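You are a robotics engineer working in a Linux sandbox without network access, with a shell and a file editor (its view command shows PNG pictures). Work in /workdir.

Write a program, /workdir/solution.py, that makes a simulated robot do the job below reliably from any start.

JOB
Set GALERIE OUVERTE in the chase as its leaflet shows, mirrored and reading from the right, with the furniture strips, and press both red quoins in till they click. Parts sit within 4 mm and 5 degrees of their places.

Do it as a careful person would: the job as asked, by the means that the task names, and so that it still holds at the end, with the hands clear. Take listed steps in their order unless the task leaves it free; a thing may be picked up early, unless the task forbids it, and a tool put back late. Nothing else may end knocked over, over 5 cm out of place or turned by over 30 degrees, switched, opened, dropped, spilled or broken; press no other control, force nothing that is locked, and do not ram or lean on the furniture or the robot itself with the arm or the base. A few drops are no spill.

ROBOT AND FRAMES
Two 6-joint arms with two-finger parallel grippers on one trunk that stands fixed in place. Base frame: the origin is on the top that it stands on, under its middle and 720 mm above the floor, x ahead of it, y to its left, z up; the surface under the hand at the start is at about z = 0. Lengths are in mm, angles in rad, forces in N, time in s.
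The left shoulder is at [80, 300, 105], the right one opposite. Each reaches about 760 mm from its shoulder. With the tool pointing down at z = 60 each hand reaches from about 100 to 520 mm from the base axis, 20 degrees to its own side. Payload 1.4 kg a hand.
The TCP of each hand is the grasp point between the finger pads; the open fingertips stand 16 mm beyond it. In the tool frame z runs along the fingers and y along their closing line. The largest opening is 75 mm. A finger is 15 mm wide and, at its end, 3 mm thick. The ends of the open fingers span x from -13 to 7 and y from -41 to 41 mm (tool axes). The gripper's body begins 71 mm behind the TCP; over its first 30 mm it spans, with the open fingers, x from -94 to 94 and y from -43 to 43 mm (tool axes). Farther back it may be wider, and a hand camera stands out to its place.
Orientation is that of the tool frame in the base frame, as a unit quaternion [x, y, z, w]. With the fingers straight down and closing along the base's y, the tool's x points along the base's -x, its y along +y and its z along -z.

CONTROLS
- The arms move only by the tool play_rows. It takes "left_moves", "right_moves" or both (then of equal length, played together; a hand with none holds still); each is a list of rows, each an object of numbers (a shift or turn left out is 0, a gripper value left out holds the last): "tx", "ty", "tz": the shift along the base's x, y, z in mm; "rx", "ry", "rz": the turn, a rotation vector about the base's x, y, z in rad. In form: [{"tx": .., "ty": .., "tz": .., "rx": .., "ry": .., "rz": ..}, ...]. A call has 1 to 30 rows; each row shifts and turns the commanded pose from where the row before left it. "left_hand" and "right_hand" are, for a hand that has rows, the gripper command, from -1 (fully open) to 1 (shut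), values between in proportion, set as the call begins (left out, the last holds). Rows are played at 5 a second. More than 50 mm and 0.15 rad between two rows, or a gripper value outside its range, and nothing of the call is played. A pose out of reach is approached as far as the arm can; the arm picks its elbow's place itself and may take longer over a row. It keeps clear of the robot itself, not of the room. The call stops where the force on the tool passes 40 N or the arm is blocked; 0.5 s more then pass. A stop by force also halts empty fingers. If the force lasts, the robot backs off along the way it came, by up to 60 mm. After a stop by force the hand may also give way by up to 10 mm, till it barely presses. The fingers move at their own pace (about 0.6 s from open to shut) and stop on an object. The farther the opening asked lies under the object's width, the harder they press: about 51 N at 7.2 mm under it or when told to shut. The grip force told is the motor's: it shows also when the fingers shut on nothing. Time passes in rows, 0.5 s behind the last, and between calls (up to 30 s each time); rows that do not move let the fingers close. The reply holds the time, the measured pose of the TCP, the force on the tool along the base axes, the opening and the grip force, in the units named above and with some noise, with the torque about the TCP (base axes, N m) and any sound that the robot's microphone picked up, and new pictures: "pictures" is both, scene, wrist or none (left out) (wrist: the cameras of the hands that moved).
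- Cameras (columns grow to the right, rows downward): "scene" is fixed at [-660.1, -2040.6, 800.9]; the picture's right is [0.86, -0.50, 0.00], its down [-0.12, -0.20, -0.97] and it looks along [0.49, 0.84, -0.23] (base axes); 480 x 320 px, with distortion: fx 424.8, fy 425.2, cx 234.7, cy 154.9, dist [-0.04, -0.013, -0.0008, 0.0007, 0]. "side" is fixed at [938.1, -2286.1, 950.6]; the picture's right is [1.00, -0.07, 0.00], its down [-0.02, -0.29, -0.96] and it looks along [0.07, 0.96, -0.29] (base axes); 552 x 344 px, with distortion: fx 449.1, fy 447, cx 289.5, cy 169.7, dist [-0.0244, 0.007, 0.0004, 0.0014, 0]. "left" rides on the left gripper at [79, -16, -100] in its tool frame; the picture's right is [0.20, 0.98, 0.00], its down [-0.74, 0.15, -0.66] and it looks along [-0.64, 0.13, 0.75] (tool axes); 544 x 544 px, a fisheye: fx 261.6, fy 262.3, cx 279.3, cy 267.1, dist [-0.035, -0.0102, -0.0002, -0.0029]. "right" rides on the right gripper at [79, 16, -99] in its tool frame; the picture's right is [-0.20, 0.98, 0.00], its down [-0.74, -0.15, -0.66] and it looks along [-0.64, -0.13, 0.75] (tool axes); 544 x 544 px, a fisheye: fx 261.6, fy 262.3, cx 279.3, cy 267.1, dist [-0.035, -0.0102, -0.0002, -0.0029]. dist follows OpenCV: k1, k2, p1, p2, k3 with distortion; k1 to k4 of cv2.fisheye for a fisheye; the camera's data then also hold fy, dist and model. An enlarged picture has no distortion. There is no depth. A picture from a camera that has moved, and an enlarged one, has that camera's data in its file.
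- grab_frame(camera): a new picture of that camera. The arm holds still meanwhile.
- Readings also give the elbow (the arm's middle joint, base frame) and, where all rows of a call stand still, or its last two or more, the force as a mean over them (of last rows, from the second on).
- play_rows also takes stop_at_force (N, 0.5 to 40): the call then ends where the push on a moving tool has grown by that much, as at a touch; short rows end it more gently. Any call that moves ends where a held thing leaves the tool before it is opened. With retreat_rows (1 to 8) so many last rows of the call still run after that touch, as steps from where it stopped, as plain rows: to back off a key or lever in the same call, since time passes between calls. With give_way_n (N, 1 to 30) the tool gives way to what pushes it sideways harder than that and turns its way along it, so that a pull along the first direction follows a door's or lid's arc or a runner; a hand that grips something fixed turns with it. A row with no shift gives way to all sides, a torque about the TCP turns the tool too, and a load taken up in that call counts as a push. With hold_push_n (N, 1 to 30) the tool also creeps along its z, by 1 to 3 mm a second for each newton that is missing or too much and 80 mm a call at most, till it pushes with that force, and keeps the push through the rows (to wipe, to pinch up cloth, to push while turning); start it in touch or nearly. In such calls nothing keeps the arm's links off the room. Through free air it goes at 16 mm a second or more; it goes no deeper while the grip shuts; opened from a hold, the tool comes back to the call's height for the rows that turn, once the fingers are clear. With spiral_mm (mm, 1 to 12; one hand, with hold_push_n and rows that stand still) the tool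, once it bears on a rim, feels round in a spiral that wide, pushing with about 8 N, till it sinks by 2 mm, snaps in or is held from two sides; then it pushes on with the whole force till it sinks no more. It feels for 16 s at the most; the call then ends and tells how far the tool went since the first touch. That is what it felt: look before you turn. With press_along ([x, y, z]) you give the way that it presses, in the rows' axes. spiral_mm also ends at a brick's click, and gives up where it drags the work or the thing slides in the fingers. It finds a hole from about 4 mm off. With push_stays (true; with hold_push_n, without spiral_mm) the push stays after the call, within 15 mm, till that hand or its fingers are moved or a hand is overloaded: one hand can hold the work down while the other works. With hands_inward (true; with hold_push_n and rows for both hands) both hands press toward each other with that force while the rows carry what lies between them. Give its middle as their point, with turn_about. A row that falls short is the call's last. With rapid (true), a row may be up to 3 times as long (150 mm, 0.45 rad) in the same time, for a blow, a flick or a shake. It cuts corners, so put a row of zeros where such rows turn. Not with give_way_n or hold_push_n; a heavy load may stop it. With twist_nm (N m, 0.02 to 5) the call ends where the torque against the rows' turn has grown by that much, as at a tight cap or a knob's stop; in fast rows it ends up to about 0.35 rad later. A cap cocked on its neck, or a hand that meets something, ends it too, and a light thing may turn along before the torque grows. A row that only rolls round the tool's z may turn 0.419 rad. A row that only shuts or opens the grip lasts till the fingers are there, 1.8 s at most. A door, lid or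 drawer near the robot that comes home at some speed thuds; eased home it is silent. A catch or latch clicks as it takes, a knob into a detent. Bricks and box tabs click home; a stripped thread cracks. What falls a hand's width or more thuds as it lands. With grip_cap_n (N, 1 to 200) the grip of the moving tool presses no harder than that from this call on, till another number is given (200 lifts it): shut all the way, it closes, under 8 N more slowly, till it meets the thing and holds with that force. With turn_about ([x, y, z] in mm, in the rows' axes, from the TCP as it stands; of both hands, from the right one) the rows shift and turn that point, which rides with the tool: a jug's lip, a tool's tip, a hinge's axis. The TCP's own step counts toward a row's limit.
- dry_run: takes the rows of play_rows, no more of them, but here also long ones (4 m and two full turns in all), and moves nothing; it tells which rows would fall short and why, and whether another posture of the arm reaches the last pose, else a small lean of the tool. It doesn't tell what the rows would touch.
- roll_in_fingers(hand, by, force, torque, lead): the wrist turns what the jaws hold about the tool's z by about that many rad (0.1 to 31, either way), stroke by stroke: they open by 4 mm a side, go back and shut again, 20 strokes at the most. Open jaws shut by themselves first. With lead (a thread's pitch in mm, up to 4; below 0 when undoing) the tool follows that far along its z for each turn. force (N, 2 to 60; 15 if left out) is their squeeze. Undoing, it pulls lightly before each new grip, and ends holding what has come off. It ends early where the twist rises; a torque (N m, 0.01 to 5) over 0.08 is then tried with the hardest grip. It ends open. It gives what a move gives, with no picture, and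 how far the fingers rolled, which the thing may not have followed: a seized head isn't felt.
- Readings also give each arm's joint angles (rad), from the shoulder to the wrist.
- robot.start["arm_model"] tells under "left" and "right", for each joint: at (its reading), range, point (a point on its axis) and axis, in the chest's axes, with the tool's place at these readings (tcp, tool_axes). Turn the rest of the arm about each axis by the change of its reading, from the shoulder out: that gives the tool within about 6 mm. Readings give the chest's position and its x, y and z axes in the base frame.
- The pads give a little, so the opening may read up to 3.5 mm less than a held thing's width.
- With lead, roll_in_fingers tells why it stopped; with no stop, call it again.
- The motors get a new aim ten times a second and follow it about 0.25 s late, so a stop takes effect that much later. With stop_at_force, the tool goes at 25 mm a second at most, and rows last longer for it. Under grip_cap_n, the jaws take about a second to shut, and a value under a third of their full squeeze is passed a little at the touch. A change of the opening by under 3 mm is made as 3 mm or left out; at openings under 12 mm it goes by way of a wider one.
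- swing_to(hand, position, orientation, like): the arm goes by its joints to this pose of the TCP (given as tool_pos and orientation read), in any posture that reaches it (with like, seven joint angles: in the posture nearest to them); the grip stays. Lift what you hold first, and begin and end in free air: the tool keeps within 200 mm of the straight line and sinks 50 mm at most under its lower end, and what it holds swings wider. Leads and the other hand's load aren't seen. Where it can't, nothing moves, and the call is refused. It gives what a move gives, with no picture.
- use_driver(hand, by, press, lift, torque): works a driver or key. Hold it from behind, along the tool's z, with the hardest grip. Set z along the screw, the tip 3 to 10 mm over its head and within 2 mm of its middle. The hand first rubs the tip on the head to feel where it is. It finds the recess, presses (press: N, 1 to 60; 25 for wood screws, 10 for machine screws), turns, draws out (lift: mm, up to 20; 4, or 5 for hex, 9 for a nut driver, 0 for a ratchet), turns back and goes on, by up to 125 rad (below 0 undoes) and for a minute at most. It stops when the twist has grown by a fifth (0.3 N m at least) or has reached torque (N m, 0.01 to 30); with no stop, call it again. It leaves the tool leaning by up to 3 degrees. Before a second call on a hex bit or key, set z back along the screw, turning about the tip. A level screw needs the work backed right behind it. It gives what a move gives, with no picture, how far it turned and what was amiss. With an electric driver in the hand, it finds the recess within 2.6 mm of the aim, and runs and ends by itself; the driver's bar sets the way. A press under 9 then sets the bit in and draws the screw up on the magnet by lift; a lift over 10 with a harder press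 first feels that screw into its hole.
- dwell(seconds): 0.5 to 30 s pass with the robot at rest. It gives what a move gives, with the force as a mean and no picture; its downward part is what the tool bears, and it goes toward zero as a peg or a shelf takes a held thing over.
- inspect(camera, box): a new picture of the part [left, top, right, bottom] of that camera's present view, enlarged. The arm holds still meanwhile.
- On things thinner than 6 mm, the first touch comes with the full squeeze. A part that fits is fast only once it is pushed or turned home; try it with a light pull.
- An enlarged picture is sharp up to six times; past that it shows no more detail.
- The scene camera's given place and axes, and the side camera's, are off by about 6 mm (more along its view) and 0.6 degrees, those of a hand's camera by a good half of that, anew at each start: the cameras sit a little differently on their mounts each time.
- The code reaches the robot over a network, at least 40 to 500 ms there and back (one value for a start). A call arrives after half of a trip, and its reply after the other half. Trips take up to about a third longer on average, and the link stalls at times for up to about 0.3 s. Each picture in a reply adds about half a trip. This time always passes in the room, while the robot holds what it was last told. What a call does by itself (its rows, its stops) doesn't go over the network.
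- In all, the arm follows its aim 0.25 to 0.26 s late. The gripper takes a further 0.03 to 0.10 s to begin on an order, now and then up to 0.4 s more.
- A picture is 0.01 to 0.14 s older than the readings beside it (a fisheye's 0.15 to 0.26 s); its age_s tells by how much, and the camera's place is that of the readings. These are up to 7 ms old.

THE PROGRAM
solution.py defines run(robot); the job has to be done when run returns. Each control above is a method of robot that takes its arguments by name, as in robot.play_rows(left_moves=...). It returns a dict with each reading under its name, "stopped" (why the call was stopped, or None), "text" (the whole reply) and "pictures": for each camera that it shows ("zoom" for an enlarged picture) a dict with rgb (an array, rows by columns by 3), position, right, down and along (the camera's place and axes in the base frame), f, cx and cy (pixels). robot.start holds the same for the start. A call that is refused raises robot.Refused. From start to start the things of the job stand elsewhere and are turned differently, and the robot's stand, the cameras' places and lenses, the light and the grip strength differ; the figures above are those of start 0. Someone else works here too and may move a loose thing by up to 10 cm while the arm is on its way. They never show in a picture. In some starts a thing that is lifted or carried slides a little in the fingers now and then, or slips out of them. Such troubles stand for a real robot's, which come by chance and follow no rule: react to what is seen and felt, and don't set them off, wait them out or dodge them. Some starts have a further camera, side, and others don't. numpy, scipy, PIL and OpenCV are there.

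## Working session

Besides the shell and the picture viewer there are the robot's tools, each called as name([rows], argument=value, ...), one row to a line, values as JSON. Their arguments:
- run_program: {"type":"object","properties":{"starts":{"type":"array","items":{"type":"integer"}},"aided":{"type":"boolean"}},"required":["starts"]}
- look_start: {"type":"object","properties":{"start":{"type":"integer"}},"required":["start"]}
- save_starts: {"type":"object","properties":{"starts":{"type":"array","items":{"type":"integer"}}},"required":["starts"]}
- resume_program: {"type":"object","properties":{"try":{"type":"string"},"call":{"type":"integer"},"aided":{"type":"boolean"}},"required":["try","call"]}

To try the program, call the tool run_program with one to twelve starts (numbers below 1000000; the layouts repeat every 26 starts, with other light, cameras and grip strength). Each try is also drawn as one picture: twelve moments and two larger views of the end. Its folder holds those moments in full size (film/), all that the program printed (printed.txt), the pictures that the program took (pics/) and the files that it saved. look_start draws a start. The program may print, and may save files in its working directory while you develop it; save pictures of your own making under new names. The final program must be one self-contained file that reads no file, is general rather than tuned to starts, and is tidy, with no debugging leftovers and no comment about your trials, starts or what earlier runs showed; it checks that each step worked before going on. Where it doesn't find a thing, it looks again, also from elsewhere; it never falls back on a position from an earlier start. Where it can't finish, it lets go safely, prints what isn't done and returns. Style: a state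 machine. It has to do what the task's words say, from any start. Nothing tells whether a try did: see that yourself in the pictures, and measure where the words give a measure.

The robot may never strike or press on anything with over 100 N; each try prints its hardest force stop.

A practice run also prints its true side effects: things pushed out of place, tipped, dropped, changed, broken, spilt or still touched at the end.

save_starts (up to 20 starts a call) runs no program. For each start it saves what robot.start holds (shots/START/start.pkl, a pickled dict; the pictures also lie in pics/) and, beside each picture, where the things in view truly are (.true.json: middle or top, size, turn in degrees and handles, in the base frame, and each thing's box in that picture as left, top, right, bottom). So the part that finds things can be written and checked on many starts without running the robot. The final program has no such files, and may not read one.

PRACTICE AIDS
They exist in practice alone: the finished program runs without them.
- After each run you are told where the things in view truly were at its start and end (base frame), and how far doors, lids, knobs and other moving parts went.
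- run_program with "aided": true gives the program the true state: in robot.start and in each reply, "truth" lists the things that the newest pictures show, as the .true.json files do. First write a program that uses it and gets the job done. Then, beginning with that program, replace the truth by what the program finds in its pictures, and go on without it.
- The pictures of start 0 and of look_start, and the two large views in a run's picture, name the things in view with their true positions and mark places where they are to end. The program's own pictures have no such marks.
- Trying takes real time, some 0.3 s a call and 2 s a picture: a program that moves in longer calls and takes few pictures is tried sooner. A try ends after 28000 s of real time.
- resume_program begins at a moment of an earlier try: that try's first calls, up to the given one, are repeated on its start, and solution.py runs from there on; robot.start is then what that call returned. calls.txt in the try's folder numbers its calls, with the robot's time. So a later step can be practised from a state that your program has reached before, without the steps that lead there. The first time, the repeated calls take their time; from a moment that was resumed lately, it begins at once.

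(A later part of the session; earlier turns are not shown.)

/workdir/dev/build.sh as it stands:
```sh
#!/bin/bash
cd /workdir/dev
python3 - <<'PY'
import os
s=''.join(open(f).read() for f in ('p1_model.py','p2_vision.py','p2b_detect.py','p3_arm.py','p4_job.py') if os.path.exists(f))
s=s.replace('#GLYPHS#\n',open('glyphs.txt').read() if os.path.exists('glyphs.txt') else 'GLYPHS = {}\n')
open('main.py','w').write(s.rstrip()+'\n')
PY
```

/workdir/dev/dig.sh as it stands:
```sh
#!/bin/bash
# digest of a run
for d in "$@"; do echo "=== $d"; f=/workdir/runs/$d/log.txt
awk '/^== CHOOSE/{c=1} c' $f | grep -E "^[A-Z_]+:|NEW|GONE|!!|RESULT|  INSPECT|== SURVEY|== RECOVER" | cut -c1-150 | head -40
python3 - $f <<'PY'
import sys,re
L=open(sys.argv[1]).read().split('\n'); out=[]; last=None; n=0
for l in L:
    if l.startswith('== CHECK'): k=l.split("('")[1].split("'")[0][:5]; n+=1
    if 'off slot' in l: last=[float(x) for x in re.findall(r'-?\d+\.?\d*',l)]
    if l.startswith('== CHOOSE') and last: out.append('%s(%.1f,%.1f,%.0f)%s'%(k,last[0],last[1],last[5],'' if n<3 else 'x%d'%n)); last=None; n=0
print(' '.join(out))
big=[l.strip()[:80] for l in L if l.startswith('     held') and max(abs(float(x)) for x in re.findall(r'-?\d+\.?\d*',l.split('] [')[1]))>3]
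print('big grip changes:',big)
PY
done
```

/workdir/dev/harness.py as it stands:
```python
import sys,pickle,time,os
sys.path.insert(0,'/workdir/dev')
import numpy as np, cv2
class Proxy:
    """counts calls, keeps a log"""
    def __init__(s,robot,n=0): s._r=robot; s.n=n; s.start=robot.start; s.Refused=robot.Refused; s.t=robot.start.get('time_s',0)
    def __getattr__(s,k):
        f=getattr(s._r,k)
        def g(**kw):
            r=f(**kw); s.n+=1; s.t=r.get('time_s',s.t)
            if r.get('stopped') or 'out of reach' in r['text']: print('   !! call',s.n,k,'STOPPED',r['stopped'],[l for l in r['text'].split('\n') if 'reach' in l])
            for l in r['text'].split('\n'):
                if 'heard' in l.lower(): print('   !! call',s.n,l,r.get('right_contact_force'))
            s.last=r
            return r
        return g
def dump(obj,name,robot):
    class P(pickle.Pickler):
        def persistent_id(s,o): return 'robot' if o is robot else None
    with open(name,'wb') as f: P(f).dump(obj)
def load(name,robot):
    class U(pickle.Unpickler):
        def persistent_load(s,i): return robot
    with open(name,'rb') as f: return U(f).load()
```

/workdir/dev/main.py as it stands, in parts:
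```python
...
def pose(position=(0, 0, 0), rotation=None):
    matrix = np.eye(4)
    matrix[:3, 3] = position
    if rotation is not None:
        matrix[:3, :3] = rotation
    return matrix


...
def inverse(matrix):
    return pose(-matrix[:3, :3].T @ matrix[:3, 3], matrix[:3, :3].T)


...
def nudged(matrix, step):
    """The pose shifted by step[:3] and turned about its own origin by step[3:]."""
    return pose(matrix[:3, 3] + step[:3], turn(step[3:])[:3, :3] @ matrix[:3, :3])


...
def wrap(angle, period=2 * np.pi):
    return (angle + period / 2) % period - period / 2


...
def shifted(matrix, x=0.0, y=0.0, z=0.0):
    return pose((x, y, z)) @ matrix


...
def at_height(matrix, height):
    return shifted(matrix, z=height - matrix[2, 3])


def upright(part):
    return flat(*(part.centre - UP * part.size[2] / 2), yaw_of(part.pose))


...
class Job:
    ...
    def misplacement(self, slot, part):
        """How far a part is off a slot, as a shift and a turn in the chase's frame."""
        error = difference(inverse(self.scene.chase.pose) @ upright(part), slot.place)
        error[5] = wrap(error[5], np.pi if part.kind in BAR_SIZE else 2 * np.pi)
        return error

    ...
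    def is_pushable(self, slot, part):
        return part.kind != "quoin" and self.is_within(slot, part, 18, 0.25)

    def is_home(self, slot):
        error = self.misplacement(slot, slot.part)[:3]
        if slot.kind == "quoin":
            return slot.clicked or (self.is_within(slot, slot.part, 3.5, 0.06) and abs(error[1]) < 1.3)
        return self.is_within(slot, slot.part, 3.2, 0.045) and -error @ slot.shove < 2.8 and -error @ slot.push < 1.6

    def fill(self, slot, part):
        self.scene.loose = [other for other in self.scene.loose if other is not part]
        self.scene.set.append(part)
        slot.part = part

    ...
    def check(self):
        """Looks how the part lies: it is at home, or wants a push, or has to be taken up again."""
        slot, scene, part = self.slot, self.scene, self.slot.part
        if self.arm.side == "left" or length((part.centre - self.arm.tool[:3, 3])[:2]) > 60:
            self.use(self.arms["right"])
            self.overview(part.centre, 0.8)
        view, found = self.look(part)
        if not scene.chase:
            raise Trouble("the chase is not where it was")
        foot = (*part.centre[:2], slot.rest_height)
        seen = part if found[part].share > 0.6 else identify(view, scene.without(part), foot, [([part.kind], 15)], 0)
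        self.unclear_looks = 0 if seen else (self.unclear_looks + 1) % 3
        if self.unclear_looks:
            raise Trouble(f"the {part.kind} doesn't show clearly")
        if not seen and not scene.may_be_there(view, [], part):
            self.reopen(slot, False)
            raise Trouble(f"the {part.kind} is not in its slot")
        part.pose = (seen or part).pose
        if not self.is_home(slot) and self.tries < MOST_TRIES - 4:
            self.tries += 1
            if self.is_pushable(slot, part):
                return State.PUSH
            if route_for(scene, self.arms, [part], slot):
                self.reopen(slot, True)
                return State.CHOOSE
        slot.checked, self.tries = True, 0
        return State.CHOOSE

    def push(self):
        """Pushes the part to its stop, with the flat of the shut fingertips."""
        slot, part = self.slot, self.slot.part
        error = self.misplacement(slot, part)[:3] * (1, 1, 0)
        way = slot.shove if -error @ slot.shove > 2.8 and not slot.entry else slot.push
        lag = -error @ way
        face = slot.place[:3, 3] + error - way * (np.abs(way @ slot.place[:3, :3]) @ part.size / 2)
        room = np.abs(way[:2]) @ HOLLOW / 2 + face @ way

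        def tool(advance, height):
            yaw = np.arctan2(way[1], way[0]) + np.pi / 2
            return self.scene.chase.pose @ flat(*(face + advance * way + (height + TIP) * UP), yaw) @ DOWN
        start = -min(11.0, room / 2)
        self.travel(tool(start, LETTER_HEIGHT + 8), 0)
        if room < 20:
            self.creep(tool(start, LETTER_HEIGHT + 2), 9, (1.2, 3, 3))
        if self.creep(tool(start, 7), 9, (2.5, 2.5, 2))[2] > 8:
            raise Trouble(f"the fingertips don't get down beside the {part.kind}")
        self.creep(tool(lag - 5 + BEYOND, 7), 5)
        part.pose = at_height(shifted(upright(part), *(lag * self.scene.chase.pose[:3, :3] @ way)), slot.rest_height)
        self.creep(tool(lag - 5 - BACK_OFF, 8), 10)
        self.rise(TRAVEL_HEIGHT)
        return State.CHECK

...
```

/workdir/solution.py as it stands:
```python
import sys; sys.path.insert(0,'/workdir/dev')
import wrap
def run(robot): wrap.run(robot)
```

```bash
cd /workdir/dev; python3 - <<'E'
s=open('p4_job.py').read()
s=s.replace('''        part.pose = (seen or part).pose
        if not self.is_home(slot)''','''        part.pose = (seen or part).pose
        if slot.kind == "long strip" and self.is_pushable(slot, part):
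            self.correct(slot, (0, 1, 0, 0, 0, 0))      # on the floor it has no play along its length
        if not self.is_home(slot)''')
s=s.replace('''        part.pose = at_height(shifted(upright(part), *(lag * self.scene.chase.pose[:3, :3] @ way)), slot.rest_height)
''','''        self.correct(slot, np.r_[np.abs(way[:2]), 1, 0, 0, 1])
''')
s=s.replace('''    def fill(self, slot, part):''','''    def correct(self, slot, axes):
        """Takes a slot's part to lie flat, and at its place along and about some of the chase's axes."""
        chase, step = self.scene.chase.pose, -self.misplacement(slot, slot.part) * axes
        slot.part.pose = chase @ nudged(inverse(chase) @ upright(slot.part), step)

    def fill(self, slot, part):''')
open('p4_job.py','w').write(s)
E
./build.sh; cp main.py ../solution.py; cd ..; python3 -c "import solution"; cp solution.py dev/main_v4.py
```

```text
(no output)
```

run_program(starts=[110,111])

```text
start 110: the program ran to its end; ended at 1083 s after 635 calls; force stops 0; side effects: none; picture: runs/023_start110/film.png
truly, at the start (base frame, mm): iron chase middle [292.0, -149.0, 20.0], turned -89.0 degrees; letter g block middle [237.0, -381.0, 24.0], turned -92.0 degrees; letter a block middle [305.0, 216.0, 24.0], turned -89.0 degrees; letter l block middle [317.0, -379.0, 24.0], turned -86.0 degrees; letter e block middle [397.0, -377.0, 24.0], turned -90.0 degrees; letter r block middle [225.0, 214.0, 24.0], turned -87.0 degrees; letter i block middle [238.0, -441.0, 24.0], turned -91.0 degrees; letter e block middle [383.0, 283.0, 24.0], turned -88.0 degrees; long furniture strip middle [423.0, 63.0, 20.0], turned -89.0 degrees; letter o block middle [316.0, -319.0, 24.0], turned -91.0 degrees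; letter u block middle [385.0, 218.0, 24.0], turned -88.0 degrees; letter v block middle [223.0, 279.0, 24.0], turned -92.0 degrees; letter e block middle [303.0, 281.0, 24.0], turned -89.0 degrees; letter r block middle [396.0, -317.0, 24.0], turned -86.0 degrees; letter t block middle [236.0, -321.0, 24.0], turned -90.0 degrees; letter e block middle [318.0, -439.0, 24.0], turned -87.0 degrees
truly, at the end (base frame, mm): iron chase middle [293.0, -150.0, 20.0], turned -89.0 degrees; letter g block middle [342.0, -219.0, 27.0], turned -89.0 degrees; letter a block middle [342.0, -187.0, 27.0], turned -89.0 degrees; letter l block middle [341.0, -157.0, 27.0], turned -89.0 degrees; letter e block middle [341.0, -133.0, 27.0], turned -89.0 degrees; letter r block middle [281.0, -112.0, 27.0], turned -89.0 degrees; letter i block middle [339.0, -82.0, 27.0], turned -89.0 degrees; letter e block middle [280.0, -63.0, 27.0], turned -89.0 degrees; long furniture strip middle [252.0, -143.0, 23.0], turned -89.0 degrees; letter o block middle [283.0, -222.0, 27.0], turned -89.0 degrees; letter u block middle [283.0, -195.0, 27.0], turned -89.0 degrees; letter v block middle [282.0, -166.0, 27.0], turned -89.0 degrees; letter e block middle [281.0, -139.0, 27.0], turned -89.0 degrees; letter r block middle [340.0, -106.0, 27.0], turned -89.0 degrees; letter t block middle [280.0, -86.0, 27.0], turned -89.0 degrees; letter e block middle [339.0, -61.0, 27.0], turned -89.0 degrees
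The forme is set and locked.

start 111: the program ran to its end; ended at 908 s after 603 calls; force stops 0; side effects: none; picture: runs/023_start111/film.png
truly, at the start (base frame, mm): iron chase middle [273.0, -148.0, 20.0], turned -92.0 degrees; letter g block middle [204.0, -375.0, 24.0], turned -95.0 degrees; letter a block middle [308.0, 216.0, 24.0], turned -92.0 degrees; letter l block middle [284.0, -379.0, 24.0], turned -89.0 degrees; letter e block middle [364.0, -382.0, 24.0], turned -93.0 degrees; letter r block middle [228.0, 219.0, 24.0], turned -90.0 degrees; letter i block middle [202.0, -435.0, 24.0], turned -94.0 degrees; letter e block middle [390.0, 278.0, 24.0], turned -91.0 degrees; long furniture strip middle [417.0, 56.0, 20.0], turned -92.0 degrees; letter o block middle [287.0, -319.0, 24.0], turned -94.0 degrees; letter u block middle [388.0, 213.0, 24.0], turned -91.0 degrees; letter v block middle [231.0, 284.0, 24.0], turned -95.0 degrees; letter e block middle [311.0, 281.0, 24.0], turned -92.0 degrees; letter r block middle [366.0, -322.0, 24.0], turned -89.0 degrees; letter t block middle [207.0, -316.0, 24.0], turned -93.0 degrees; letter e block middle [282.0, -439.0, 24.0], turned -90.0 degrees
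truly, at the end (base frame, mm): iron chase middle [276.0, -148.0, 20.0], turned -93.0 degrees; letter g block middle [320.0, -220.0, 27.0], turned -93.0 degrees; letter a block middle [322.0, -188.0, 27.0], turned -93.0 degrees; letter l block middle [324.0, -159.0, 27.0], turned -93.0 degrees; letter e block middle [325.0, -134.0, 27.0], turned -93.0 degrees; letter r block middle [267.0, -110.0, 27.0], turned -93.0 degrees; letter i block middle [328.0, -84.0, 27.0], turned -93.0 degrees; letter e block middle [270.0, -59.0, 27.0], turned -93.0 degrees; long furniture strip middle [236.0, -138.0, 23.0], turned -93.0 degrees; letter o block middle [261.0, -219.0, 27.0], turned -93.0 degrees; letter u block middle [263.0, -192.0, 27.0], turned -93.0 degrees; letter v block middle [264.0, -164.0, 27.0], turned -93.0 degrees; letter e block middle [266.0, -137.0, 27.0], turned -93.0 degrees; letter r block middle [327.0, -108.0, 27.0], turned -93.0 degrees; letter t block middle [269.0, -83.0, 27.0], turned -93.0 degrees; letter e block middle [329.0, -63.0, 27.0], turned -93.0 degrees
The forme is set and locked.
```

View /workdir/runs/023_start110/film.png

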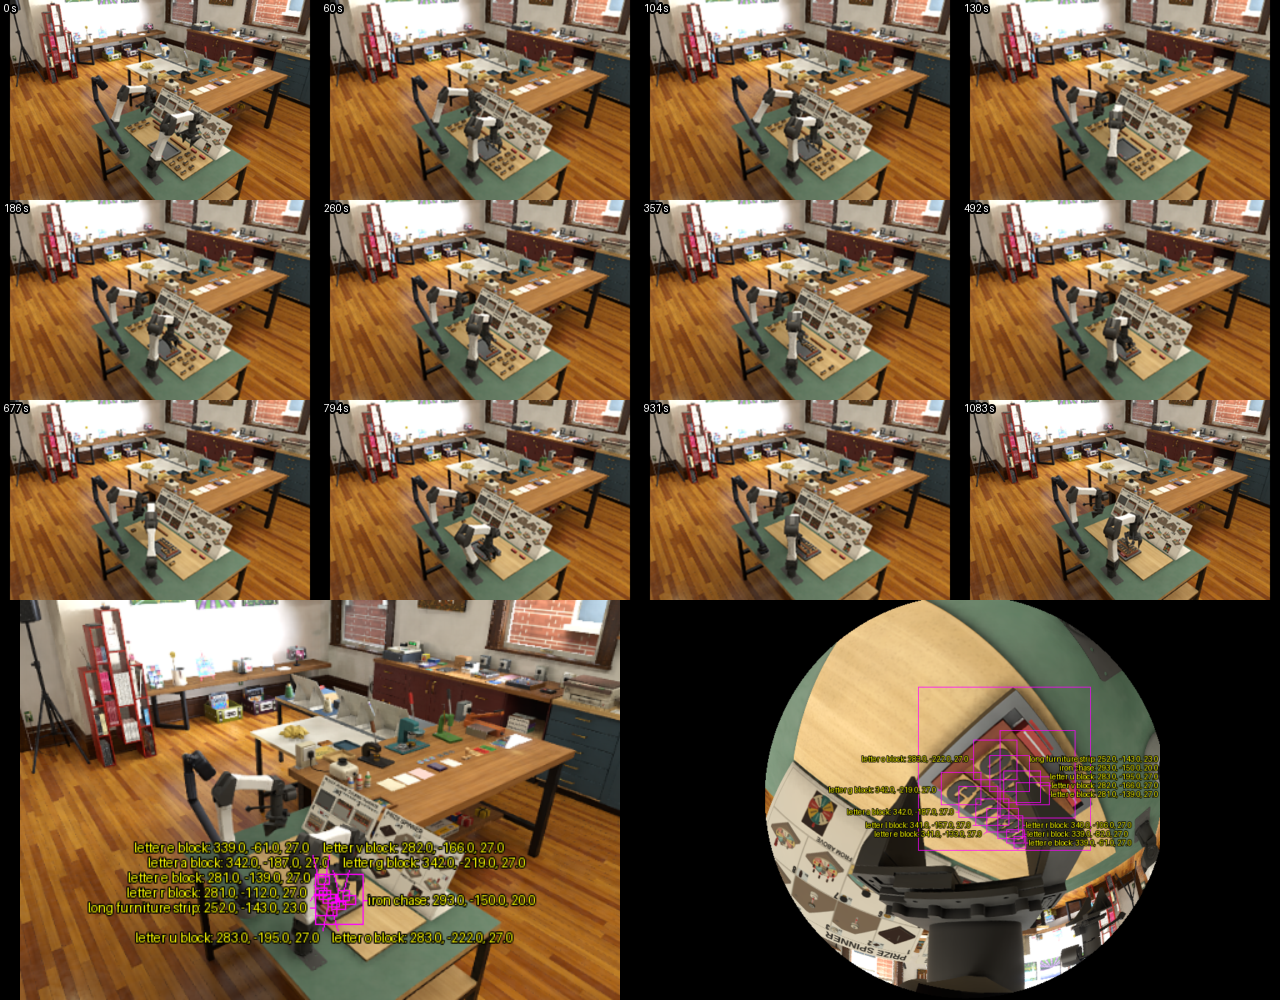

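```bash
cd /workdir; ls runs/023_start110 runs/023_start110/film; cat runs/023_start110/printed.txt; du -sh runs; df -h . | tail -1
```

```text
runs/023_start110:
calls.txt
film
film.png
pics
printed.txt
solution.py

runs/023_start110/film:
00_0s.png
01_60s.png
02_104s.png
03_130s.png
04_186s.png
05_260s.png
06_357s.png
07_492s.png
08_677s.png
09_794s.png
10_931s.png
11_1083s.png
The forme is set and locked.
4.4G	runs
/dev/vda        252G  6.0G   76G   8% /
```

```bash
cd /workdir; cat > dev/stub.py <<'E'
import sys
sys.path.insert(0,'/workdir/dev')
import wrap
def run(robot): wrap.run(robot)
E
cp dev/stub.py solution.py
```

```text
(no output)
```

run_program(starts=[10,11,12,13,14,15,16,17,18,19])

```text
start 10: the program ran to its end; ended at 929 s after 615 calls; force stops 0; side effects: none; picture: runs/024_start10/film.png
truly, at the start (base frame, mm): iron chase middle [302.0, -146.0, 20.0], turned -90.0 degrees; letter g block middle [244.0, -377.0, 24.0], turned -93.0 degrees; letter a block middle [319.0, 219.0, 24.0], turned -90.0 degrees; letter l block middle [324.0, -376.0, 24.0], turned -87.0 degrees; letter e block middle [404.0, -375.0, 24.0], turned -91.0 degrees; letter r block middle [239.0, 218.0, 24.0], turned -88.0 degrees; letter i block middle [244.0, -437.0, 24.0], turned -92.0 degrees; letter e block middle [398.0, 285.0, 24.0], turned -89.0 degrees; long furniture strip middle [435.0, 65.0, 20.0], turned -90.0 degrees; letter o block middle [323.0, -316.0, 24.0], turned -92.0 degrees; letter u block middle [399.0, 220.0, 24.0], turned -89.0 degrees; letter v block middle [238.0, 283.0, 24.0], turned -93.0 degrees; letter e block middle [318.0, 284.0, 24.0], turned -90.0 degrees; letter r block middle [403.0, -315.0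, 24.0], turned -87.0 degrees; letter t block middle [243.0, -317.0, 24.0], turned -91.0 degrees; letter e block middle [324.0, -436.0, 24.0], turned -88.0 degrees
truly, at the end (base frame, mm): iron chase middle [303.0, -146.0, 20.0], turned -90.0 degrees; letter g block middle [351.0, -215.0, 27.0], turned -90.0 degrees; letter a block middle [351.0, -183.0, 27.0], turned -90.0 degrees; letter l block middle [351.0, -154.0, 27.0], turned -90.0 degrees; letter e block middle [351.0, -129.0, 27.0], turned -90.0 degrees; letter r block middle [292.0, -108.0, 27.0], turned -90.0 degrees; letter i block middle [351.0, -78.0, 27.0], turned -90.0 degrees; letter e block middle [292.0, -135.0, 27.0], turned -90.0 degrees; long furniture strip middle [262.0, -138.0, 23.0], turned -90.0 degrees; letter o block middle [292.0, -217.0, 27.0], turned -90.0 degrees; letter u block middle [292.0, -190.0, 27.0], turned -90.0 degrees; letter v block middle [292.0, -162.0, 27.0], turned -90.0 degrees; letter e block middle [292.0, -58.0, 27.0], turned -90.0 degrees; letter r block middle [351.0, -102.0, 27.0], turned -90.0 degrees; letter t block middle [292.0, -82.0, 27.0], turned -90.0 degrees; letter e block middle [351.0, -58.0, 27.0], turned -90.0 degrees
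all done t 929

start 11: the program ran to its end; ended at 1039 s after 636 calls; force stops 0; side effects: none; picture: runs/024_start11/film.png
truly, at the start (base frame, mm): iron chase middle [292.0, -124.0, 20.0], turned -88.0 degrees; letter g block middle [239.0, -355.0, 24.0], turned -91.0 degrees; letter a block middle [302.0, 242.0, 24.0], turned -88.0 degrees; letter l block middle [319.0, -353.0, 24.0], turned -85.0 degrees; letter e block middle [399.0, -351.0, 24.0], turned -89.0 degrees; letter r block middle [222.0, 240.0, 24.0], turned -86.0 degrees; letter i block middle [241.0, -415.0, 24.0], turned -90.0 degrees; letter e block middle [380.0, 309.0, 24.0], turned -87.0 degrees; long furniture strip middle [421.0, 90.0, 20.0], turned -88.0 degrees; letter o block middle [317.0, -293.0, 24.0], turned -90.0 degrees; letter u block middle [382.0, 244.0, 24.0], turned -87.0 degrees; letter v block middle [220.0, 305.0, 24.0], turned -91.0 degrees; letter e block middle [300.0, 307.0, 24.0], turned -88.0 degrees; letter r block middle [397.0, -291.0, 24.0], turned -85.0 degrees; letter t block middle [237.0, -295.0, 24.0], turned -89.0 degrees; letter e block middle [321.0, -413.0, 24.0], turned -86.0 degrees
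truly, at the end (base frame, mm): iron chase middle [298.0, -125.0, 20.0], turned -87.0 degrees; letter g block middle [350.0, -192.0, 27.0], turned -87.0 degrees; letter a block middle [348.0, -160.0, 27.0], turned -87.0 degrees; letter l block middle [347.0, -131.0, 27.0], turned -87.0 degrees; letter e block middle [345.0, -106.0, 27.0], turned -87.0 degrees; letter r block middle [285.0, -88.0, 27.0], turned -87.0 degrees; letter i block middle [342.0, -56.0, 27.0], turned -87.0 degrees; letter e block middle [282.0, -38.0, 27.0], turned -87.0 degrees; long furniture strip middle [257.0, -119.0, 23.0], turned -87.0 degrees; letter o block middle [291.0, -196.0, 27.0], turned -87.0 degrees; letter u block middle [289.0, -169.0, 27.0], turned -87.0 degrees; letter v block middle [288.0, -141.0, 27.0], turned -87.0 degrees; letter e block middle [286.0, -114.0, 27.0], turned -87.0 degrees; letter r block middle [344.0, -79.0, 27.0], turned -87.0 degrees; letter t block middle [283.0, -61.0, 27.0], turned -87.0 degrees; letter e block middle [341.0, -34.0, 27.0], turned -87.0 degrees
all done t 1039

start 12: the program ran to its end; ended at 1190 s after 643 calls; force stops 0; side effects: none; picture: runs/024_start12/film.png
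truly, at the start (base frame, mm): iron chase middle [276.0, -151.0, 20.0], turned -92.0 degrees; letter g block middle [208.0, -379.0, 24.0], turned -95.0 degrees; letter a block middle [308.0, 213.0, 24.0], turned -92.0 degrees; letter l block middle [288.0, -382.0, 24.0], turned -89.0 degrees; letter e block middle [368.0, -384.0, 24.0], turned -93.0 degrees; letter r block middle [228.0, 216.0, 24.0], turned -90.0 degrees; letter i block middle [206.0, -439.0, 24.0], turned -94.0 degrees; letter e block middle [390.0, 275.0, 24.0], turned -91.0 degrees; long furniture strip middle [417.0, 54.0, 20.0], turned -92.0 degrees; letter o block middle [290.0, -322.0, 24.0], turned -94.0 degrees; letter u block middle [387.0, 210.0, 24.0], turned -91.0 degrees; letter v block middle [230.0, 281.0, 24.0], turned -95.0 degrees; letter e block middle [310.0, 278.0, 24.0], turned -92.0 degrees; letter r block middle [370.0, -324.0, 24.0], turned -89.0 degrees; letter t block middle [210.0, -319.0, 24.0], turned -93.0 degrees; letter e block middle [286.0, -442.0, 24.0], turned -90.0 degrees
truly, at the end (base frame, mm): iron chase middle [277.0, -152.0, 20.0], turned -92.0 degrees; letter g block middle [322.0, -223.0, 27.0], turned -92.0 degrees; letter a block middle [323.0, -191.0, 27.0], turned -92.0 degrees; letter l block middle [324.0, -162.0, 27.0], turned -92.0 degrees; letter e block middle [325.0, -137.0, 27.0], turned -92.0 degrees; letter r block middle [267.0, -114.0, 27.0], turned -92.0 degrees; letter i block middle [327.0, -86.0, 27.0], turned -92.0 degrees; letter e block middle [268.0, -63.0, 27.0], turned -92.0 degrees; long furniture strip middle [236.0, -142.0, 23.0], turned -92.0 degrees; letter o block middle [263.0, -223.0, 27.0], turned -92.0 degrees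; letter u block middle [264.0, -196.0, 27.0], turned -92.0 degrees; letter v block middle [265.0, -167.0, 27.0], turned -92.0 degrees; letter e block middle [266.0, -140.0, 27.0], turned -92.0 degrees; letter r block middle [326.0, -110.0, 27.0], turned -92.0 degrees; letter t block middle [268.0, -87.0, 27.0], turned -92.0 degrees; letter e block middle [328.0, -64.0, 27.0], turned -92.0 degrees
all done t 1190

start 13: the program ran to its end; ended at 977 s after 664 calls; force stops 0; side effects: none; picture: runs/024_start13/film.png
truly, at the start (base frame, mm): iron chase middle [297.0, -119.0, 20.0], turned -88.0 degrees; letter g block middle [243.0, -351.0, 24.0], turned -91.0 degrees; letter a block middle [306.0, 246.0, 24.0], turned -88.0 degrees; letter l block middle [323.0, -349.0, 24.0], turned -85.0 degrees; letter e block middle [403.0, -346.0, 24.0], turned -89.0 degrees; letter r block middle [226.0, 244.0, 24.0], turned -86.0 degrees; letter i block middle [245.0, -411.0, 24.0], turned -90.0 degrees; letter e block middle [384.0, 313.0, 24.0], turned -87.0 degrees; long furniture strip middle [425.0, 94.0, 20.0], turned -88.0 degrees; letter o block middle [321.0, -289.0, 24.0], turned -90.0 degrees; letter u block middle [386.0, 248.0, 24.0], turned -87.0 degrees; letter v block middle [224.0, 309.0, 24.0], turned -91.0 degrees; letter e block middle [304.0, 311.0, 24.0], turned -88.0 degrees; letter r block middle [401.0, -287.0, 24.0], turned -85.0 degrees; letter t block middle [241.0, -291.0, 24.0], turned -89.0 degrees; letter e block middle [325.0, -409.0, 24.0], turned -86.0 degrees
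truly, at the end (base frame, mm): iron chase middle [297.0, -120.0, 20.0], turned -88.0 degrees; letter g block middle [347.0, -188.0, 27.0], turned -88.0 degrees; letter a block middle [346.0, -156.0, 27.0], turned -88.0 degrees; letter l block middle [345.0, -127.0, 27.0], turned -88.0 degrees; letter e block middle [345.0, -102.0, 27.0], turned -88.0 degrees; letter r block middle [285.0, -83.0, 27.0], turned -88.0 degrees; letter i block middle [343.0, -51.0, 27.0], turned -88.0 degrees; letter e block middle [283.0, -33.0, 27.0], turned -88.0 degrees; long furniture strip middle [256.0, -113.0, 23.0], turned -88.0 degrees; letter o block middle [288.0, -191.0, 27.0], turned -88.0 degrees; letter u block middle [287.0, -164.0, 27.0], turned -88.0 degrees; letter v block middle [287.0, -136.0, 27.0], turned -88.0 degrees; letter e block middle [286.0, -109.0, 27.0], turned -88.0 degrees; letter r block middle [344.0, -75.0, 27.0], turned -88.0 degrees; letter t block middle [284.0, -56.0, 27.0], turned -88.0 degrees; letter e block middle [342.0, -30.0, 27.0], turned -88.0 degrees
all done t 977

start 14: the program ran to its end; ended at 918 s after 630 calls; force stops 0; side effects: none; picture: runs/024_start14/film.png
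truly, at the start (base frame, mm): iron chase middle [291.0, -143.0, 20.0], turned -90.0 degrees; letter g block middle [232.0, -373.0, 24.0], turned -93.0 degrees; letter a block middle [309.0, 222.0, 24.0], turned -90.0 degrees; letter l block middle [312.0, -373.0, 24.0], turned -87.0 degrees; letter e block middle [392.0, -372.0, 24.0], turned -91.0 degrees; letter r block middle [229.0, 222.0, 24.0], turned -88.0 degrees; letter i block middle [232.0, -433.0, 24.0], turned -92.0 degrees; letter e block middle [389.0, 288.0, 24.0], turned -89.0 degrees; long furniture strip middle [425.0, 68.0, 20.0], turned -90.0 degrees; letter o block middle [311.0, -313.0, 24.0], turned -92.0 degrees; letter u block middle [389.0, 223.0, 24.0], turned -89.0 degrees; letter v block middle [229.0, 287.0, 24.0], turned -93.0 degrees; letter e block middle [309.0, 287.0, 24.0], turned -90.0 degrees; letter r block middle [391.0, -312.0, 24.0], turned -87.0 degrees; letter t block middle [231.0, -313.0, 24.0], turned -91.0 degrees; letter e block middle [312.0, -433.0, 24.0], turned -88.0 degrees
truly, at the end (base frame, mm): iron chase middle [292.0, -144.0, 20.0], turned -89.0 degrees; letter g block middle [341.0, -213.0, 27.0], turned -89.0 degrees; letter a block middle [340.0, -181.0, 27.0], turned -89.0 degrees; letter l block middle [340.0, -151.0, 27.0], turned -89.0 degrees; letter e block middle [340.0, -127.0, 27.0], turned -89.0 degrees; letter r block middle [280.0, -106.0, 27.0], turned -89.0 degrees; letter i block middle [339.0, -76.0, 27.0], turned -89.0 degrees; letter e block middle [279.0, -56.0, 27.0], turned -89.0 degrees; long furniture strip middle [251.0, -136.0, 23.0], turned -89.0 degrees; letter o block middle [282.0, -215.0, 27.0], turned -89.0 degrees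; letter u block middle [281.0, -188.0, 27.0], turned -89.0 degrees; letter v block middle [281.0, -160.0, 27.0], turned -89.0 degrees; letter e block middle [280.0, -133.0, 27.0], turned -89.0 degrees; letter r block middle [339.0, -100.0, 27.0], turned -89.0 degrees; letter t block middle [280.0, -80.0, 27.0], turned -89.0 degrees; letter e block middle [339.0, -55.0, 27.0], turned -89.0 degrees
all done t 918

start 15: the program ran to its end; ended at 926 s after 612 calls; force stops 0; side effects: none; picture: runs/024_start15/film.png
truly, at the start (base frame, mm): iron chase middle [293.0, -127.0, 20.0], turned -91.0 degrees; letter g block middle [230.0, -356.0, 24.0], turned -94.0 degrees; letter a block middle [317.0, 238.0, 24.0], turned -91.0 degrees; letter l block middle [310.0, -357.0, 24.0], turned -88.0 degrees; letter e block middle [390.0, -358.0, 24.0], turned -92.0 degrees; letter r block middle [237.0, 239.0, 24.0], turned -89.0 degrees; letter i block middle [229.0, -416.0, 24.0], turned -93.0 degrees; letter e block middle [398.0, 302.0, 24.0], turned -90.0 degrees; long furniture strip middle [430.0, 82.0, 20.0], turned -91.0 degrees; letter o block middle [311.0, -297.0, 24.0], turned -93.0 degrees; letter u block middle [397.0, 237.0, 24.0], turned -90.0 degrees; letter v block middle [238.0, 304.0, 24.0], turned -94.0 degrees; letter e block middle [318.0, 303.0, 24.0], turned -91.0 degrees; letter r block middle [391.0, -298.0, 24.0], turned -88.0 degrees; letter t block middle [231.0, -296.0, 24.0], turned -92.0 degrees; letter e block middle [309.0, -417.0, 24.0], turned -89.0 degrees
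truly, at the end (base frame, mm): iron chase middle [293.0, -127.0, 20.0], turned -91.0 degrees; letter g block middle [340.0, -197.0, 27.0], turned -91.0 degrees; letter a block middle [341.0, -165.0, 27.0], turned -91.0 degrees; letter l block middle [341.0, -136.0, 27.0], turned -91.0 degrees; letter e block middle [341.0, -111.0, 27.0], turned -91.0 degrees; letter r block middle [282.0, -89.0, 27.0], turned -91.0 degrees; letter i block middle [342.0, -61.0, 27.0], turned -91.0 degrees; letter e block middle [283.0, -39.0, 27.0], turned -91.0 degrees; long furniture strip middle [252.0, -118.0, 23.0], turned -91.0 degrees; letter o block middle [281.0, -198.0, 27.0], turned -91.0 degrees; letter u block middle [281.0, -171.0, 27.0], turned -91.0 degrees; letter v block middle [282.0, -143.0, 27.0], turned -91.0 degrees; letter e block middle [282.0, -116.0, 27.0], turned -91.0 degrees; letter r block middle [342.0, -84.0, 27.0], turned -91.0 degrees; letter t block middle [283.0, -63.0, 27.0], turned -91.0 degrees; letter e block middle [342.0, -40.0, 27.0], turned -91.0 degrees
all done t 926

start 16: the program ran to its end; ended at 943 s after 636 calls; force stops 0; side effects: none; picture: runs/024_start16/film.png
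truly, at the start (base frame, mm): iron chase middle [288.0, -153.0, 20.0], turned -89.0 degrees; letter g block middle [234.0, -384.0, 24.0], turned -92.0 degrees; letter a block middle [300.0, 213.0, 24.0], turned -89.0 degrees; letter l block middle [314.0, -382.0, 24.0], turned -86.0 degrees; letter e block middle [394.0, -380.0, 24.0], turned -90.0 degrees; letter r block middle [220.0, 211.0, 24.0], turned -87.0 degrees; letter i block middle [235.0, -444.0, 24.0], turned -91.0 degrees; letter e block middle [378.0, 280.0, 24.0], turned -88.0 degrees; long furniture strip middle [419.0, 60.0, 20.0], turned -89.0 degrees; letter o block middle [312.0, -322.0, 24.0], turned -91.0 degrees; letter u block middle [380.0, 215.0, 24.0], turned -88.0 degrees; letter v block middle [219.0, 276.0, 24.0], turned -92.0 degrees; letter e block middle [299.0, 278.0, 24.0], turned -89.0 degrees; letter r block middle [392.0, -320.0, 24.0], turned -86.0 degrees; letter t block middle [232.0, -324.0, 24.0], turned -90.0 degrees; letter e block middle [315.0, -442.0, 24.0], turned -87.0 degrees
truly, at the end (base frame, mm): iron chase middle [289.0, -153.0, 20.0], turned -89.0 degrees; letter g block middle [339.0, -221.0, 27.0], turned -89.0 degrees; letter a block middle [338.0, -189.0, 27.0], turned -89.0 degrees; letter l block middle [337.0, -160.0, 27.0], turned -89.0 degrees; letter e block middle [337.0, -135.0, 27.0], turned -89.0 degrees; letter r block middle [277.0, -115.0, 27.0], turned -89.0 degrees; letter i block middle [335.0, -85.0, 27.0], turned -89.0 degrees; letter e block middle [276.0, -66.0, 27.0], turned -89.0 degrees; long furniture strip middle [248.0, -145.0, 23.0], turned -89.0 degrees; letter o block middle [279.0, -225.0, 27.0], turned -89.0 degrees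; letter u block middle [279.0, -198.0, 27.0], turned -89.0 degrees; letter v block middle [278.0, -169.0, 27.0], turned -89.0 degrees; letter e block middle [277.0, -142.0, 27.0], turned -89.0 degrees; letter r block middle [336.0, -109.0, 27.0], turned -89.0 degrees; letter t block middle [276.0, -89.0, 27.0], turned -89.0 degrees; letter e block middle [335.0, -64.0, 27.0], turned -89.0 degrees
all done t 943

start 17: the program ran to its end; ended at 916 s after 647 calls; force stops 0; side effects: none; picture: runs/024_start17/film.png
truly, at the start (base frame, mm): iron chase middle [294.0, -155.0, 20.0], turned -91.0 degrees; letter g block middle [232.0, -384.0, 24.0], turned -94.0 degrees; letter a block middle [318.0, 210.0, 24.0], turned -91.0 degrees; letter l block middle [312.0, -385.0, 24.0], turned -88.0 degrees; letter e block middle [392.0, -386.0, 24.0], turned -92.0 degrees; letter r block middle [238.0, 211.0, 24.0], turned -89.0 degrees; letter i block middle [231.0, -444.0, 24.0], turned -93.0 degrees; letter e block middle [399.0, 274.0, 24.0], turned -90.0 degrees; long furniture strip middle [432.0, 54.0, 20.0], turned -91.0 degrees; letter o block middle [312.0, -325.0, 24.0], turned -93.0 degrees; letter u block middle [398.0, 209.0, 24.0], turned -90.0 degrees; letter v block middle [239.0, 276.0, 24.0], turned -94.0 degrees; letter e block middle [319.0, 275.0, 24.0], turned -91.0 degrees; letter r block middle [392.0, -326.0, 24.0], turned -88.0 degrees; letter t block middle [232.0, -324.0, 24.0], turned -92.0 degrees; letter e block middle [311.0, -445.0, 24.0], turned -89.0 degrees
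truly, at the end (base frame, mm): iron chase middle [297.0, -155.0, 20.0], turned -90.0 degrees; letter g block middle [345.0, -224.0, 27.0], turned -90.0 degrees; letter a block middle [345.0, -192.0, 27.0], turned -90.0 degrees; letter l block middle [345.0, -163.0, 27.0], turned -90.0 degrees; letter e block middle [345.0, -138.0, 27.0], turned -90.0 degrees; letter r block middle [286.0, -117.0, 27.0], turned -90.0 degrees; letter i block middle [345.0, -87.0, 27.0], turned -90.0 degrees; letter e block middle [286.0, -67.0, 27.0], turned -90.0 degrees; long furniture strip middle [256.0, -146.0, 23.0], turned -90.0 degrees; letter o block middle [285.0, -226.0, 27.0], turned -90.0 degrees; letter u block middle [285.0, -199.0, 27.0], turned -90.0 degrees; letter v block middle [286.0, -171.0, 27.0], turned -90.0 degrees; letter e block middle [286.0, -144.0, 27.0], turned -90.0 degrees; letter r block middle [345.0, -111.0, 27.0], turned -90.0 degrees; letter t block middle [286.0, -91.0, 27.0], turned -90.0 degrees; letter e block middle [345.0, -66.0, 27.0], turned -90.0 degrees
all done t 916

start 18: the program ran to its end; ended at 960 s after 687 calls; force stops 0; side effects: none; picture: runs/024_start18/film.png
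truly, at the start (base frame, mm): iron chase middle [286.0, -113.0, 20.0], turned -88.0 degrees; letter g block middle [235.0, -346.0, 24.0], turned -91.0 degrees; letter a block middle [293.0, 252.0, 24.0], turned -88.0 degrees; letter l block middle [315.0, -343.0, 24.0], turned -85.0 degrees; letter e block middle [395.0, -340.0, 24.0], turned -89.0 degrees; letter r block middle [213.0, 249.0, 24.0], turned -86.0 degrees; letter i block middle [237.0, -406.0, 24.0], turned -90.0 degrees; letter e block middle [370.0, 320.0, 24.0], turned -87.0 degrees; long furniture strip middle [413.0, 101.0, 20.0], turned -88.0 degrees; letter o block middle [313.0, -283.0, 24.0], turned -90.0 degrees; letter u block middle [373.0, 255.0, 24.0], turned -87.0 degrees; letter v block middle [210.0, 314.0, 24.0], turned -91.0 degrees; letter e block middle [290.0, 317.0, 24.0], turned -88.0 degrees; letter r block middle [393.0, -280.0, 24.0], turned -85.0 degrees; letter t block middle [233.0, -286.0, 24.0], turned -89.0 degrees; letter e block middle [317.0, -403.0, 24.0], turned -86.0 degrees
truly, at the end (base frame, mm): iron chase middle [287.0, -114.0, 20.0], turned -88.0 degrees; letter g block middle [337.0, -182.0, 27.0], turned -88.0 degrees; letter a block middle [336.0, -150.0, 27.0], turned -88.0 degrees; letter l block middle [335.0, -120.0, 27.0], turned -88.0 degrees; letter e block middle [334.0, -96.0, 27.0], turned -88.0 degrees; letter r block middle [274.0, -77.0, 27.0], turned -88.0 degrees; letter i block middle [332.0, -45.0, 27.0], turned -88.0 degrees; letter e block middle [272.0, -26.0, 27.0], turned -88.0 degrees; long furniture strip middle [369.0, 57.0, 20.0], turned -45.0 degrees; letter o block middle [278.0, -186.0, 27.0], turned -88.0 degrees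; letter u block middle [277.0, -159.0, 27.0], turned -88.0 degrees; letter v block middle [276.0, -130.0, 27.0], turned -88.0 degrees; letter e block middle [275.0, -103.0, 27.0], turned -88.0 degrees; letter r block middle [333.0, -69.0, 27.0], turned -88.0 degrees; letter t block middle [273.0, -50.0, 27.0], turned -88.0 degrees; letter e block middle [331.0, -24.0, 27.0], turned -88.0 degrees
['part 17 (long strip) is not set', 'part 18 (quoin) is not set', 'part 19 (quoin) is not set'] t 960

start 19: the program ran to its end; ended at 767 s after 469 calls; force stops 0; side effects: none; picture: runs/024_start19/film.png
truly, at the start (base frame, mm): iron chase middle [282.0, -143.0, 20.0], turned -91.0 degrees; letter g block middle [217.0, -372.0, 24.0], turned -94.0 degrees; letter a block middle [309.0, 222.0, 24.0], turned -91.0 degrees; letter l block middle [297.0, -373.0, 24.0], turned -88.0 degrees; letter e block middle [377.0, -375.0, 24.0], turned -92.0 degrees; letter r block middle [229.0, 223.0, 24.0], turned -89.0 degrees; letter i block middle [216.0, -432.0, 24.0], turned -93.0 degrees; letter e block middle [390.0, 285.0, 24.0], turned -90.0 degrees; long furniture strip middle [421.0, 64.0, 20.0], turned -91.0 degrees; letter o block middle [299.0, -313.0, 24.0], turned -93.0 degrees; letter u block middle [389.0, 220.0, 24.0], turned -90.0 degrees; letter v block middle [230.0, 288.0, 24.0], turned -94.0 degrees; letter e block middle [310.0, 287.0, 24.0], turned -91.0 degrees; letter r block middle [379.0, -315.0, 24.0], turned -88.0 degrees; letter t block middle [219.0, -312.0, 24.0], turned -92.0 degrees; letter e block middle [296.0, -433.0, 24.0], turned -89.0 degrees
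truly, at the end (base frame, mm): iron chase middle [282.0, -143.0, 20.0], turned -91.0 degrees; letter g block middle [329.0, -214.0, 27.0], turned -91.0 degrees; letter a block middle [330.0, -182.0, 27.0], turned -91.0 degrees; letter l block middle [330.0, -153.0, 27.0], turned -91.0 degrees; letter e block middle [331.0, -128.0, 27.0], turned -91.0 degrees; letter r block middle [229.0, 223.0, 24.0], turned -89.0 degrees; letter i block middle [332.0, -77.0, 27.0], turned -91.0 degrees; letter e block middle [390.0, 285.0, 24.0], turned -90.0 degrees; long furniture strip middle [421.0, 64.0, 20.0], turned -91.0 degrees; letter o block middle [270.0, -214.0, 27.0], turned -91.0 degrees; letter u block middle [389.0, 220.0, 24.0], turned -90.0 degrees; letter v block middle [230.0, 288.0, 24.0], turned -94.0 degrees; letter e block middle [310.0, 287.0, 24.0], turned -91.0 degrees; letter r block middle [331.0, -101.0, 27.0], turned -91.0 degrees; letter t block middle [219.0, -312.0, 24.0], turned -92.0 degrees; letter e block middle [332.0, -54.0, 27.0], turned -91.0 degrees
['part 11 (U) is not set', 'part 12 (V) is not set', 'part 13 (E) is not set'] t 767
```

```bash
cd /workdir; dev/dig.sh 024_start18 024_start19 024_start11 024_start12
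```

```text
=== 024_start18
== SURVEY c21 t57 ('short strip', 0)
     NEW quoin [ 464. -282.   12.] 1
     NEW short strip [463. 218.  12.] 2
PUT_ASIDE: the long strip doesn't get down to the board
== RECOVER c544 t792 ('long strip', 16)
PUT_ASIDE: the long strip doesn't get down to the board
== RECOVER c553 t802 ('long strip', 16)
PUT_ASIDE: the long strip doesn't get down to the board
== RECOVER c562 t812 ('long strip', 16)
PUT_ASIDE: the long strip doesn't get down to the board
== RECOVER c571 t823 ('long strip', 16)
PUT_ASIDE: the long strip doesn't get down to the board
== RECOVER c580 t833 ('long strip', 16)
PUT_ASIDE: the long strip doesn't get down to the board
== RECOVER c589 t844 ('long strip', 16)
PUT_ASIDE: the long strip doesn't get down to the board
== RECOVER c598 t854 ('long strip', 16)
PUT_ASIDE: the long strip doesn't get down to the board
== RECOVER c607 t864 ('long strip', 16)
PUT_ASIDE: the long strip doesn't get down to the board
== RECOVER c616 t875 ('long strip', 16)
PUT_ASIDE: the long strip doesn't get down to the board
== RECOVER c625 t885 ('long strip', 16)
PUT_ASIDE: the long strip doesn't get down to the board
== RECOVER c634 t896 ('long strip', 16)
PUT_ASIDE: the long strip doesn't get down to the board
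== RECOVER c643 t906 ('long strip', 16)
PUT_ASIDE: the long strip doesn't get down to the board
== RECOVER c652 t916 ('long strip', 16)
PUT_ASIDE: the long strip doesn't get down to the board
== RECOVER c661 t927 ('long strip', 16)
PUT_ASIDE: the long strip doesn't get down to the board
== RECOVER c670 t937 ('long strip', 16)
PUT_ASIDE: the long strip doesn't get down to the board
== RECOVER c679 t948 ('long strip', 16)
RESULT ['part 17 (long strip) is not set', 'part 18 (quoin) is not set', 'part 19 (quoin) is not set'] t 960
short(-0.4,0.2,0) G(0.4,0.0,-0) A(0.3,1.8,0) L(0.3,0.7,1) E(0.3,0.6,0) R(0.3,0.5,-0) I(0.3,1.9,0) E(0.1,0.9,1) long (-0.9,-0.0,0) O(0.2,0.6,-0) U(0.5,1.3,-1) V(0.6,1.8,0) E(0.4,2.4,1) R(0.4,0.5,-0) T(0.4,1.4,0)x3 E(0.3,0.9,-0)
big grip changes: ['held R [75.14  0.75  0.51] [ 1.2  0.1 -3.2  0.1 -0.3  0.2]', 'held T [76.66  0.73  0.69] [-1.4 -0.5  1.4  0.   3.1 -0.2]']
=== 024_start19
== SURVEY c22 t65 ('short strip', 0)
     NEW quoin [ 448. -316.   12.] -2
     NEW short strip [473. 183.  12.] -1
     GONE short strip [320.  52.  12.] [182.26   0.     0.  ]
PICK: the short strip is not where it was
== RECOVER c54 t122 ('short strip', 0)
     NEW short strip [320. 141.  12.] 44
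PICK: what was taken for an upright U reads otherwise
== RECOVER c393 t648 ('U', 10)
== SURVEY c395 t651 ('U', 10)
== SURVEY c413 t679 ('U', 10)
== SURVEY c431 t705 ('U', 10)
== SURVEY c449 t735 ('U', 10)
RESULT ['part 11 (U) is not set', 'part 12 (V) is not set', 'part 13 (E) is not set', 'part 14 (R) is not set', 'part 15 (T) is not set', 'part 16 (E)
short(-1.1,1.1,-0)x3 G(0.2,0.1,-0) A(0.2,1.2,0) L(0.2,0.6,0) E(0.1,1.1,0) R(0.1,0.7,0) I(0.2,1.0,0) E(0.2,2.8,0)x12 long (0.4,-0.0,-0) O(0.2,0.6,-0)
big grip changes: []
=== 024_start11
== SURVEY c21 t63 ('short strip', 0)
     NEW quoin [ 469. -291.   12.] 1
     NEW short strip [471. 209.  12.] 1
     NEW V [248. 283.  12.] -2
     GONE V [225. 303.  12.] [59.97  0.    0.  ]
   INSPECT [] worst [2.  0.9 2.2 0.  0.  0.7]
   !! call 615 heard: snap [-2.0, 4.6, 18.6]
   INSPECT [] worst [2.1 1.1 2.2 0.  0.  0.9]
   !! call 629 heard: snap [-0.4, 2.0, 16.7]
   INSPECT [] worst [1.9 1.1 0.  0.  0.  0.7]
RESULT all done t 1039
short(0.1,0.2,0) G(0.4,0.2,-0) A(0.2,1.2,-0) L(0.4,0.6,1) E(0.3,0.7,1) R(0.4,0.4,0) I(0.3,0.8,-0) E(0.3,1.0,0) long (-0.5,-0.0,-0) O(0.2,0.2,-0) U(0.4,0.4,-0) V(0.3,1.1,-0) E(0.2,1.0,0) R(0.3,0.3,0) T(0.3,0.8,0) E(0.1,0.5,-0) long (0.1,-0.0,0) quoin(-1.7,-0.1,-1) quoin(-1.7,0.4,-0)
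big grip changes: ['held short strip [97.39  0.95  0.93] [-1.8 -1.   3.3 -0.5  1.   0.4]', 'held E [73.75  0.58  0.55] [ 1.2 -0.2 -3.2 -0.2 -0.5 -0.1]']
=== 024_start12
== SURVEY c22 t71 ('short strip', 0)
     NEW quoin [ 445. -324.   12.] -2
     NEW short strip [474. 175.  12.] -2
   INSPECT [] worst [1.8 1.6 2.2 0.  0.  0.7]
   !! call 622 heard: snap [-1.4, 2.6, 24.7]
   INSPECT [] worst [1.6 1.6 2.2 0.  0.  0.8]
   !! call 636 heard: snap [0.0, 1.9, 15.8]
   INSPECT [] worst [1.3 1.6 0.  0.  0.  0.9]
RESULT all done t 1190
short(0.2,0.3,0) G(0.1,-0.1,-0) A(0.0,1.0,0) L(0.1,1.0,1) E(0.0,0.8,1) R(0.1,0.6,-0) I(0.0,0.9,0) E(-0.0,2.0,0) long (0.2,0.0,0) O(0.3,0.6,-0) U(-0.6,0.4,-0) V(-0.2,1.6,0) E(0.3,1.5,0) R(0.2,0.6,0) T(0.2,1.0,0) E(0.1,1.0,0) long (0.2,-0.0,-0) quoin(-2.0,-0.3,-0) quoin(-2.2,-0.4,-0)
big grip changes: ['held R [78.62  0.75  0.59] [ 1.1 -0.1 -3.3  0.1  0.1  0.2]']
```

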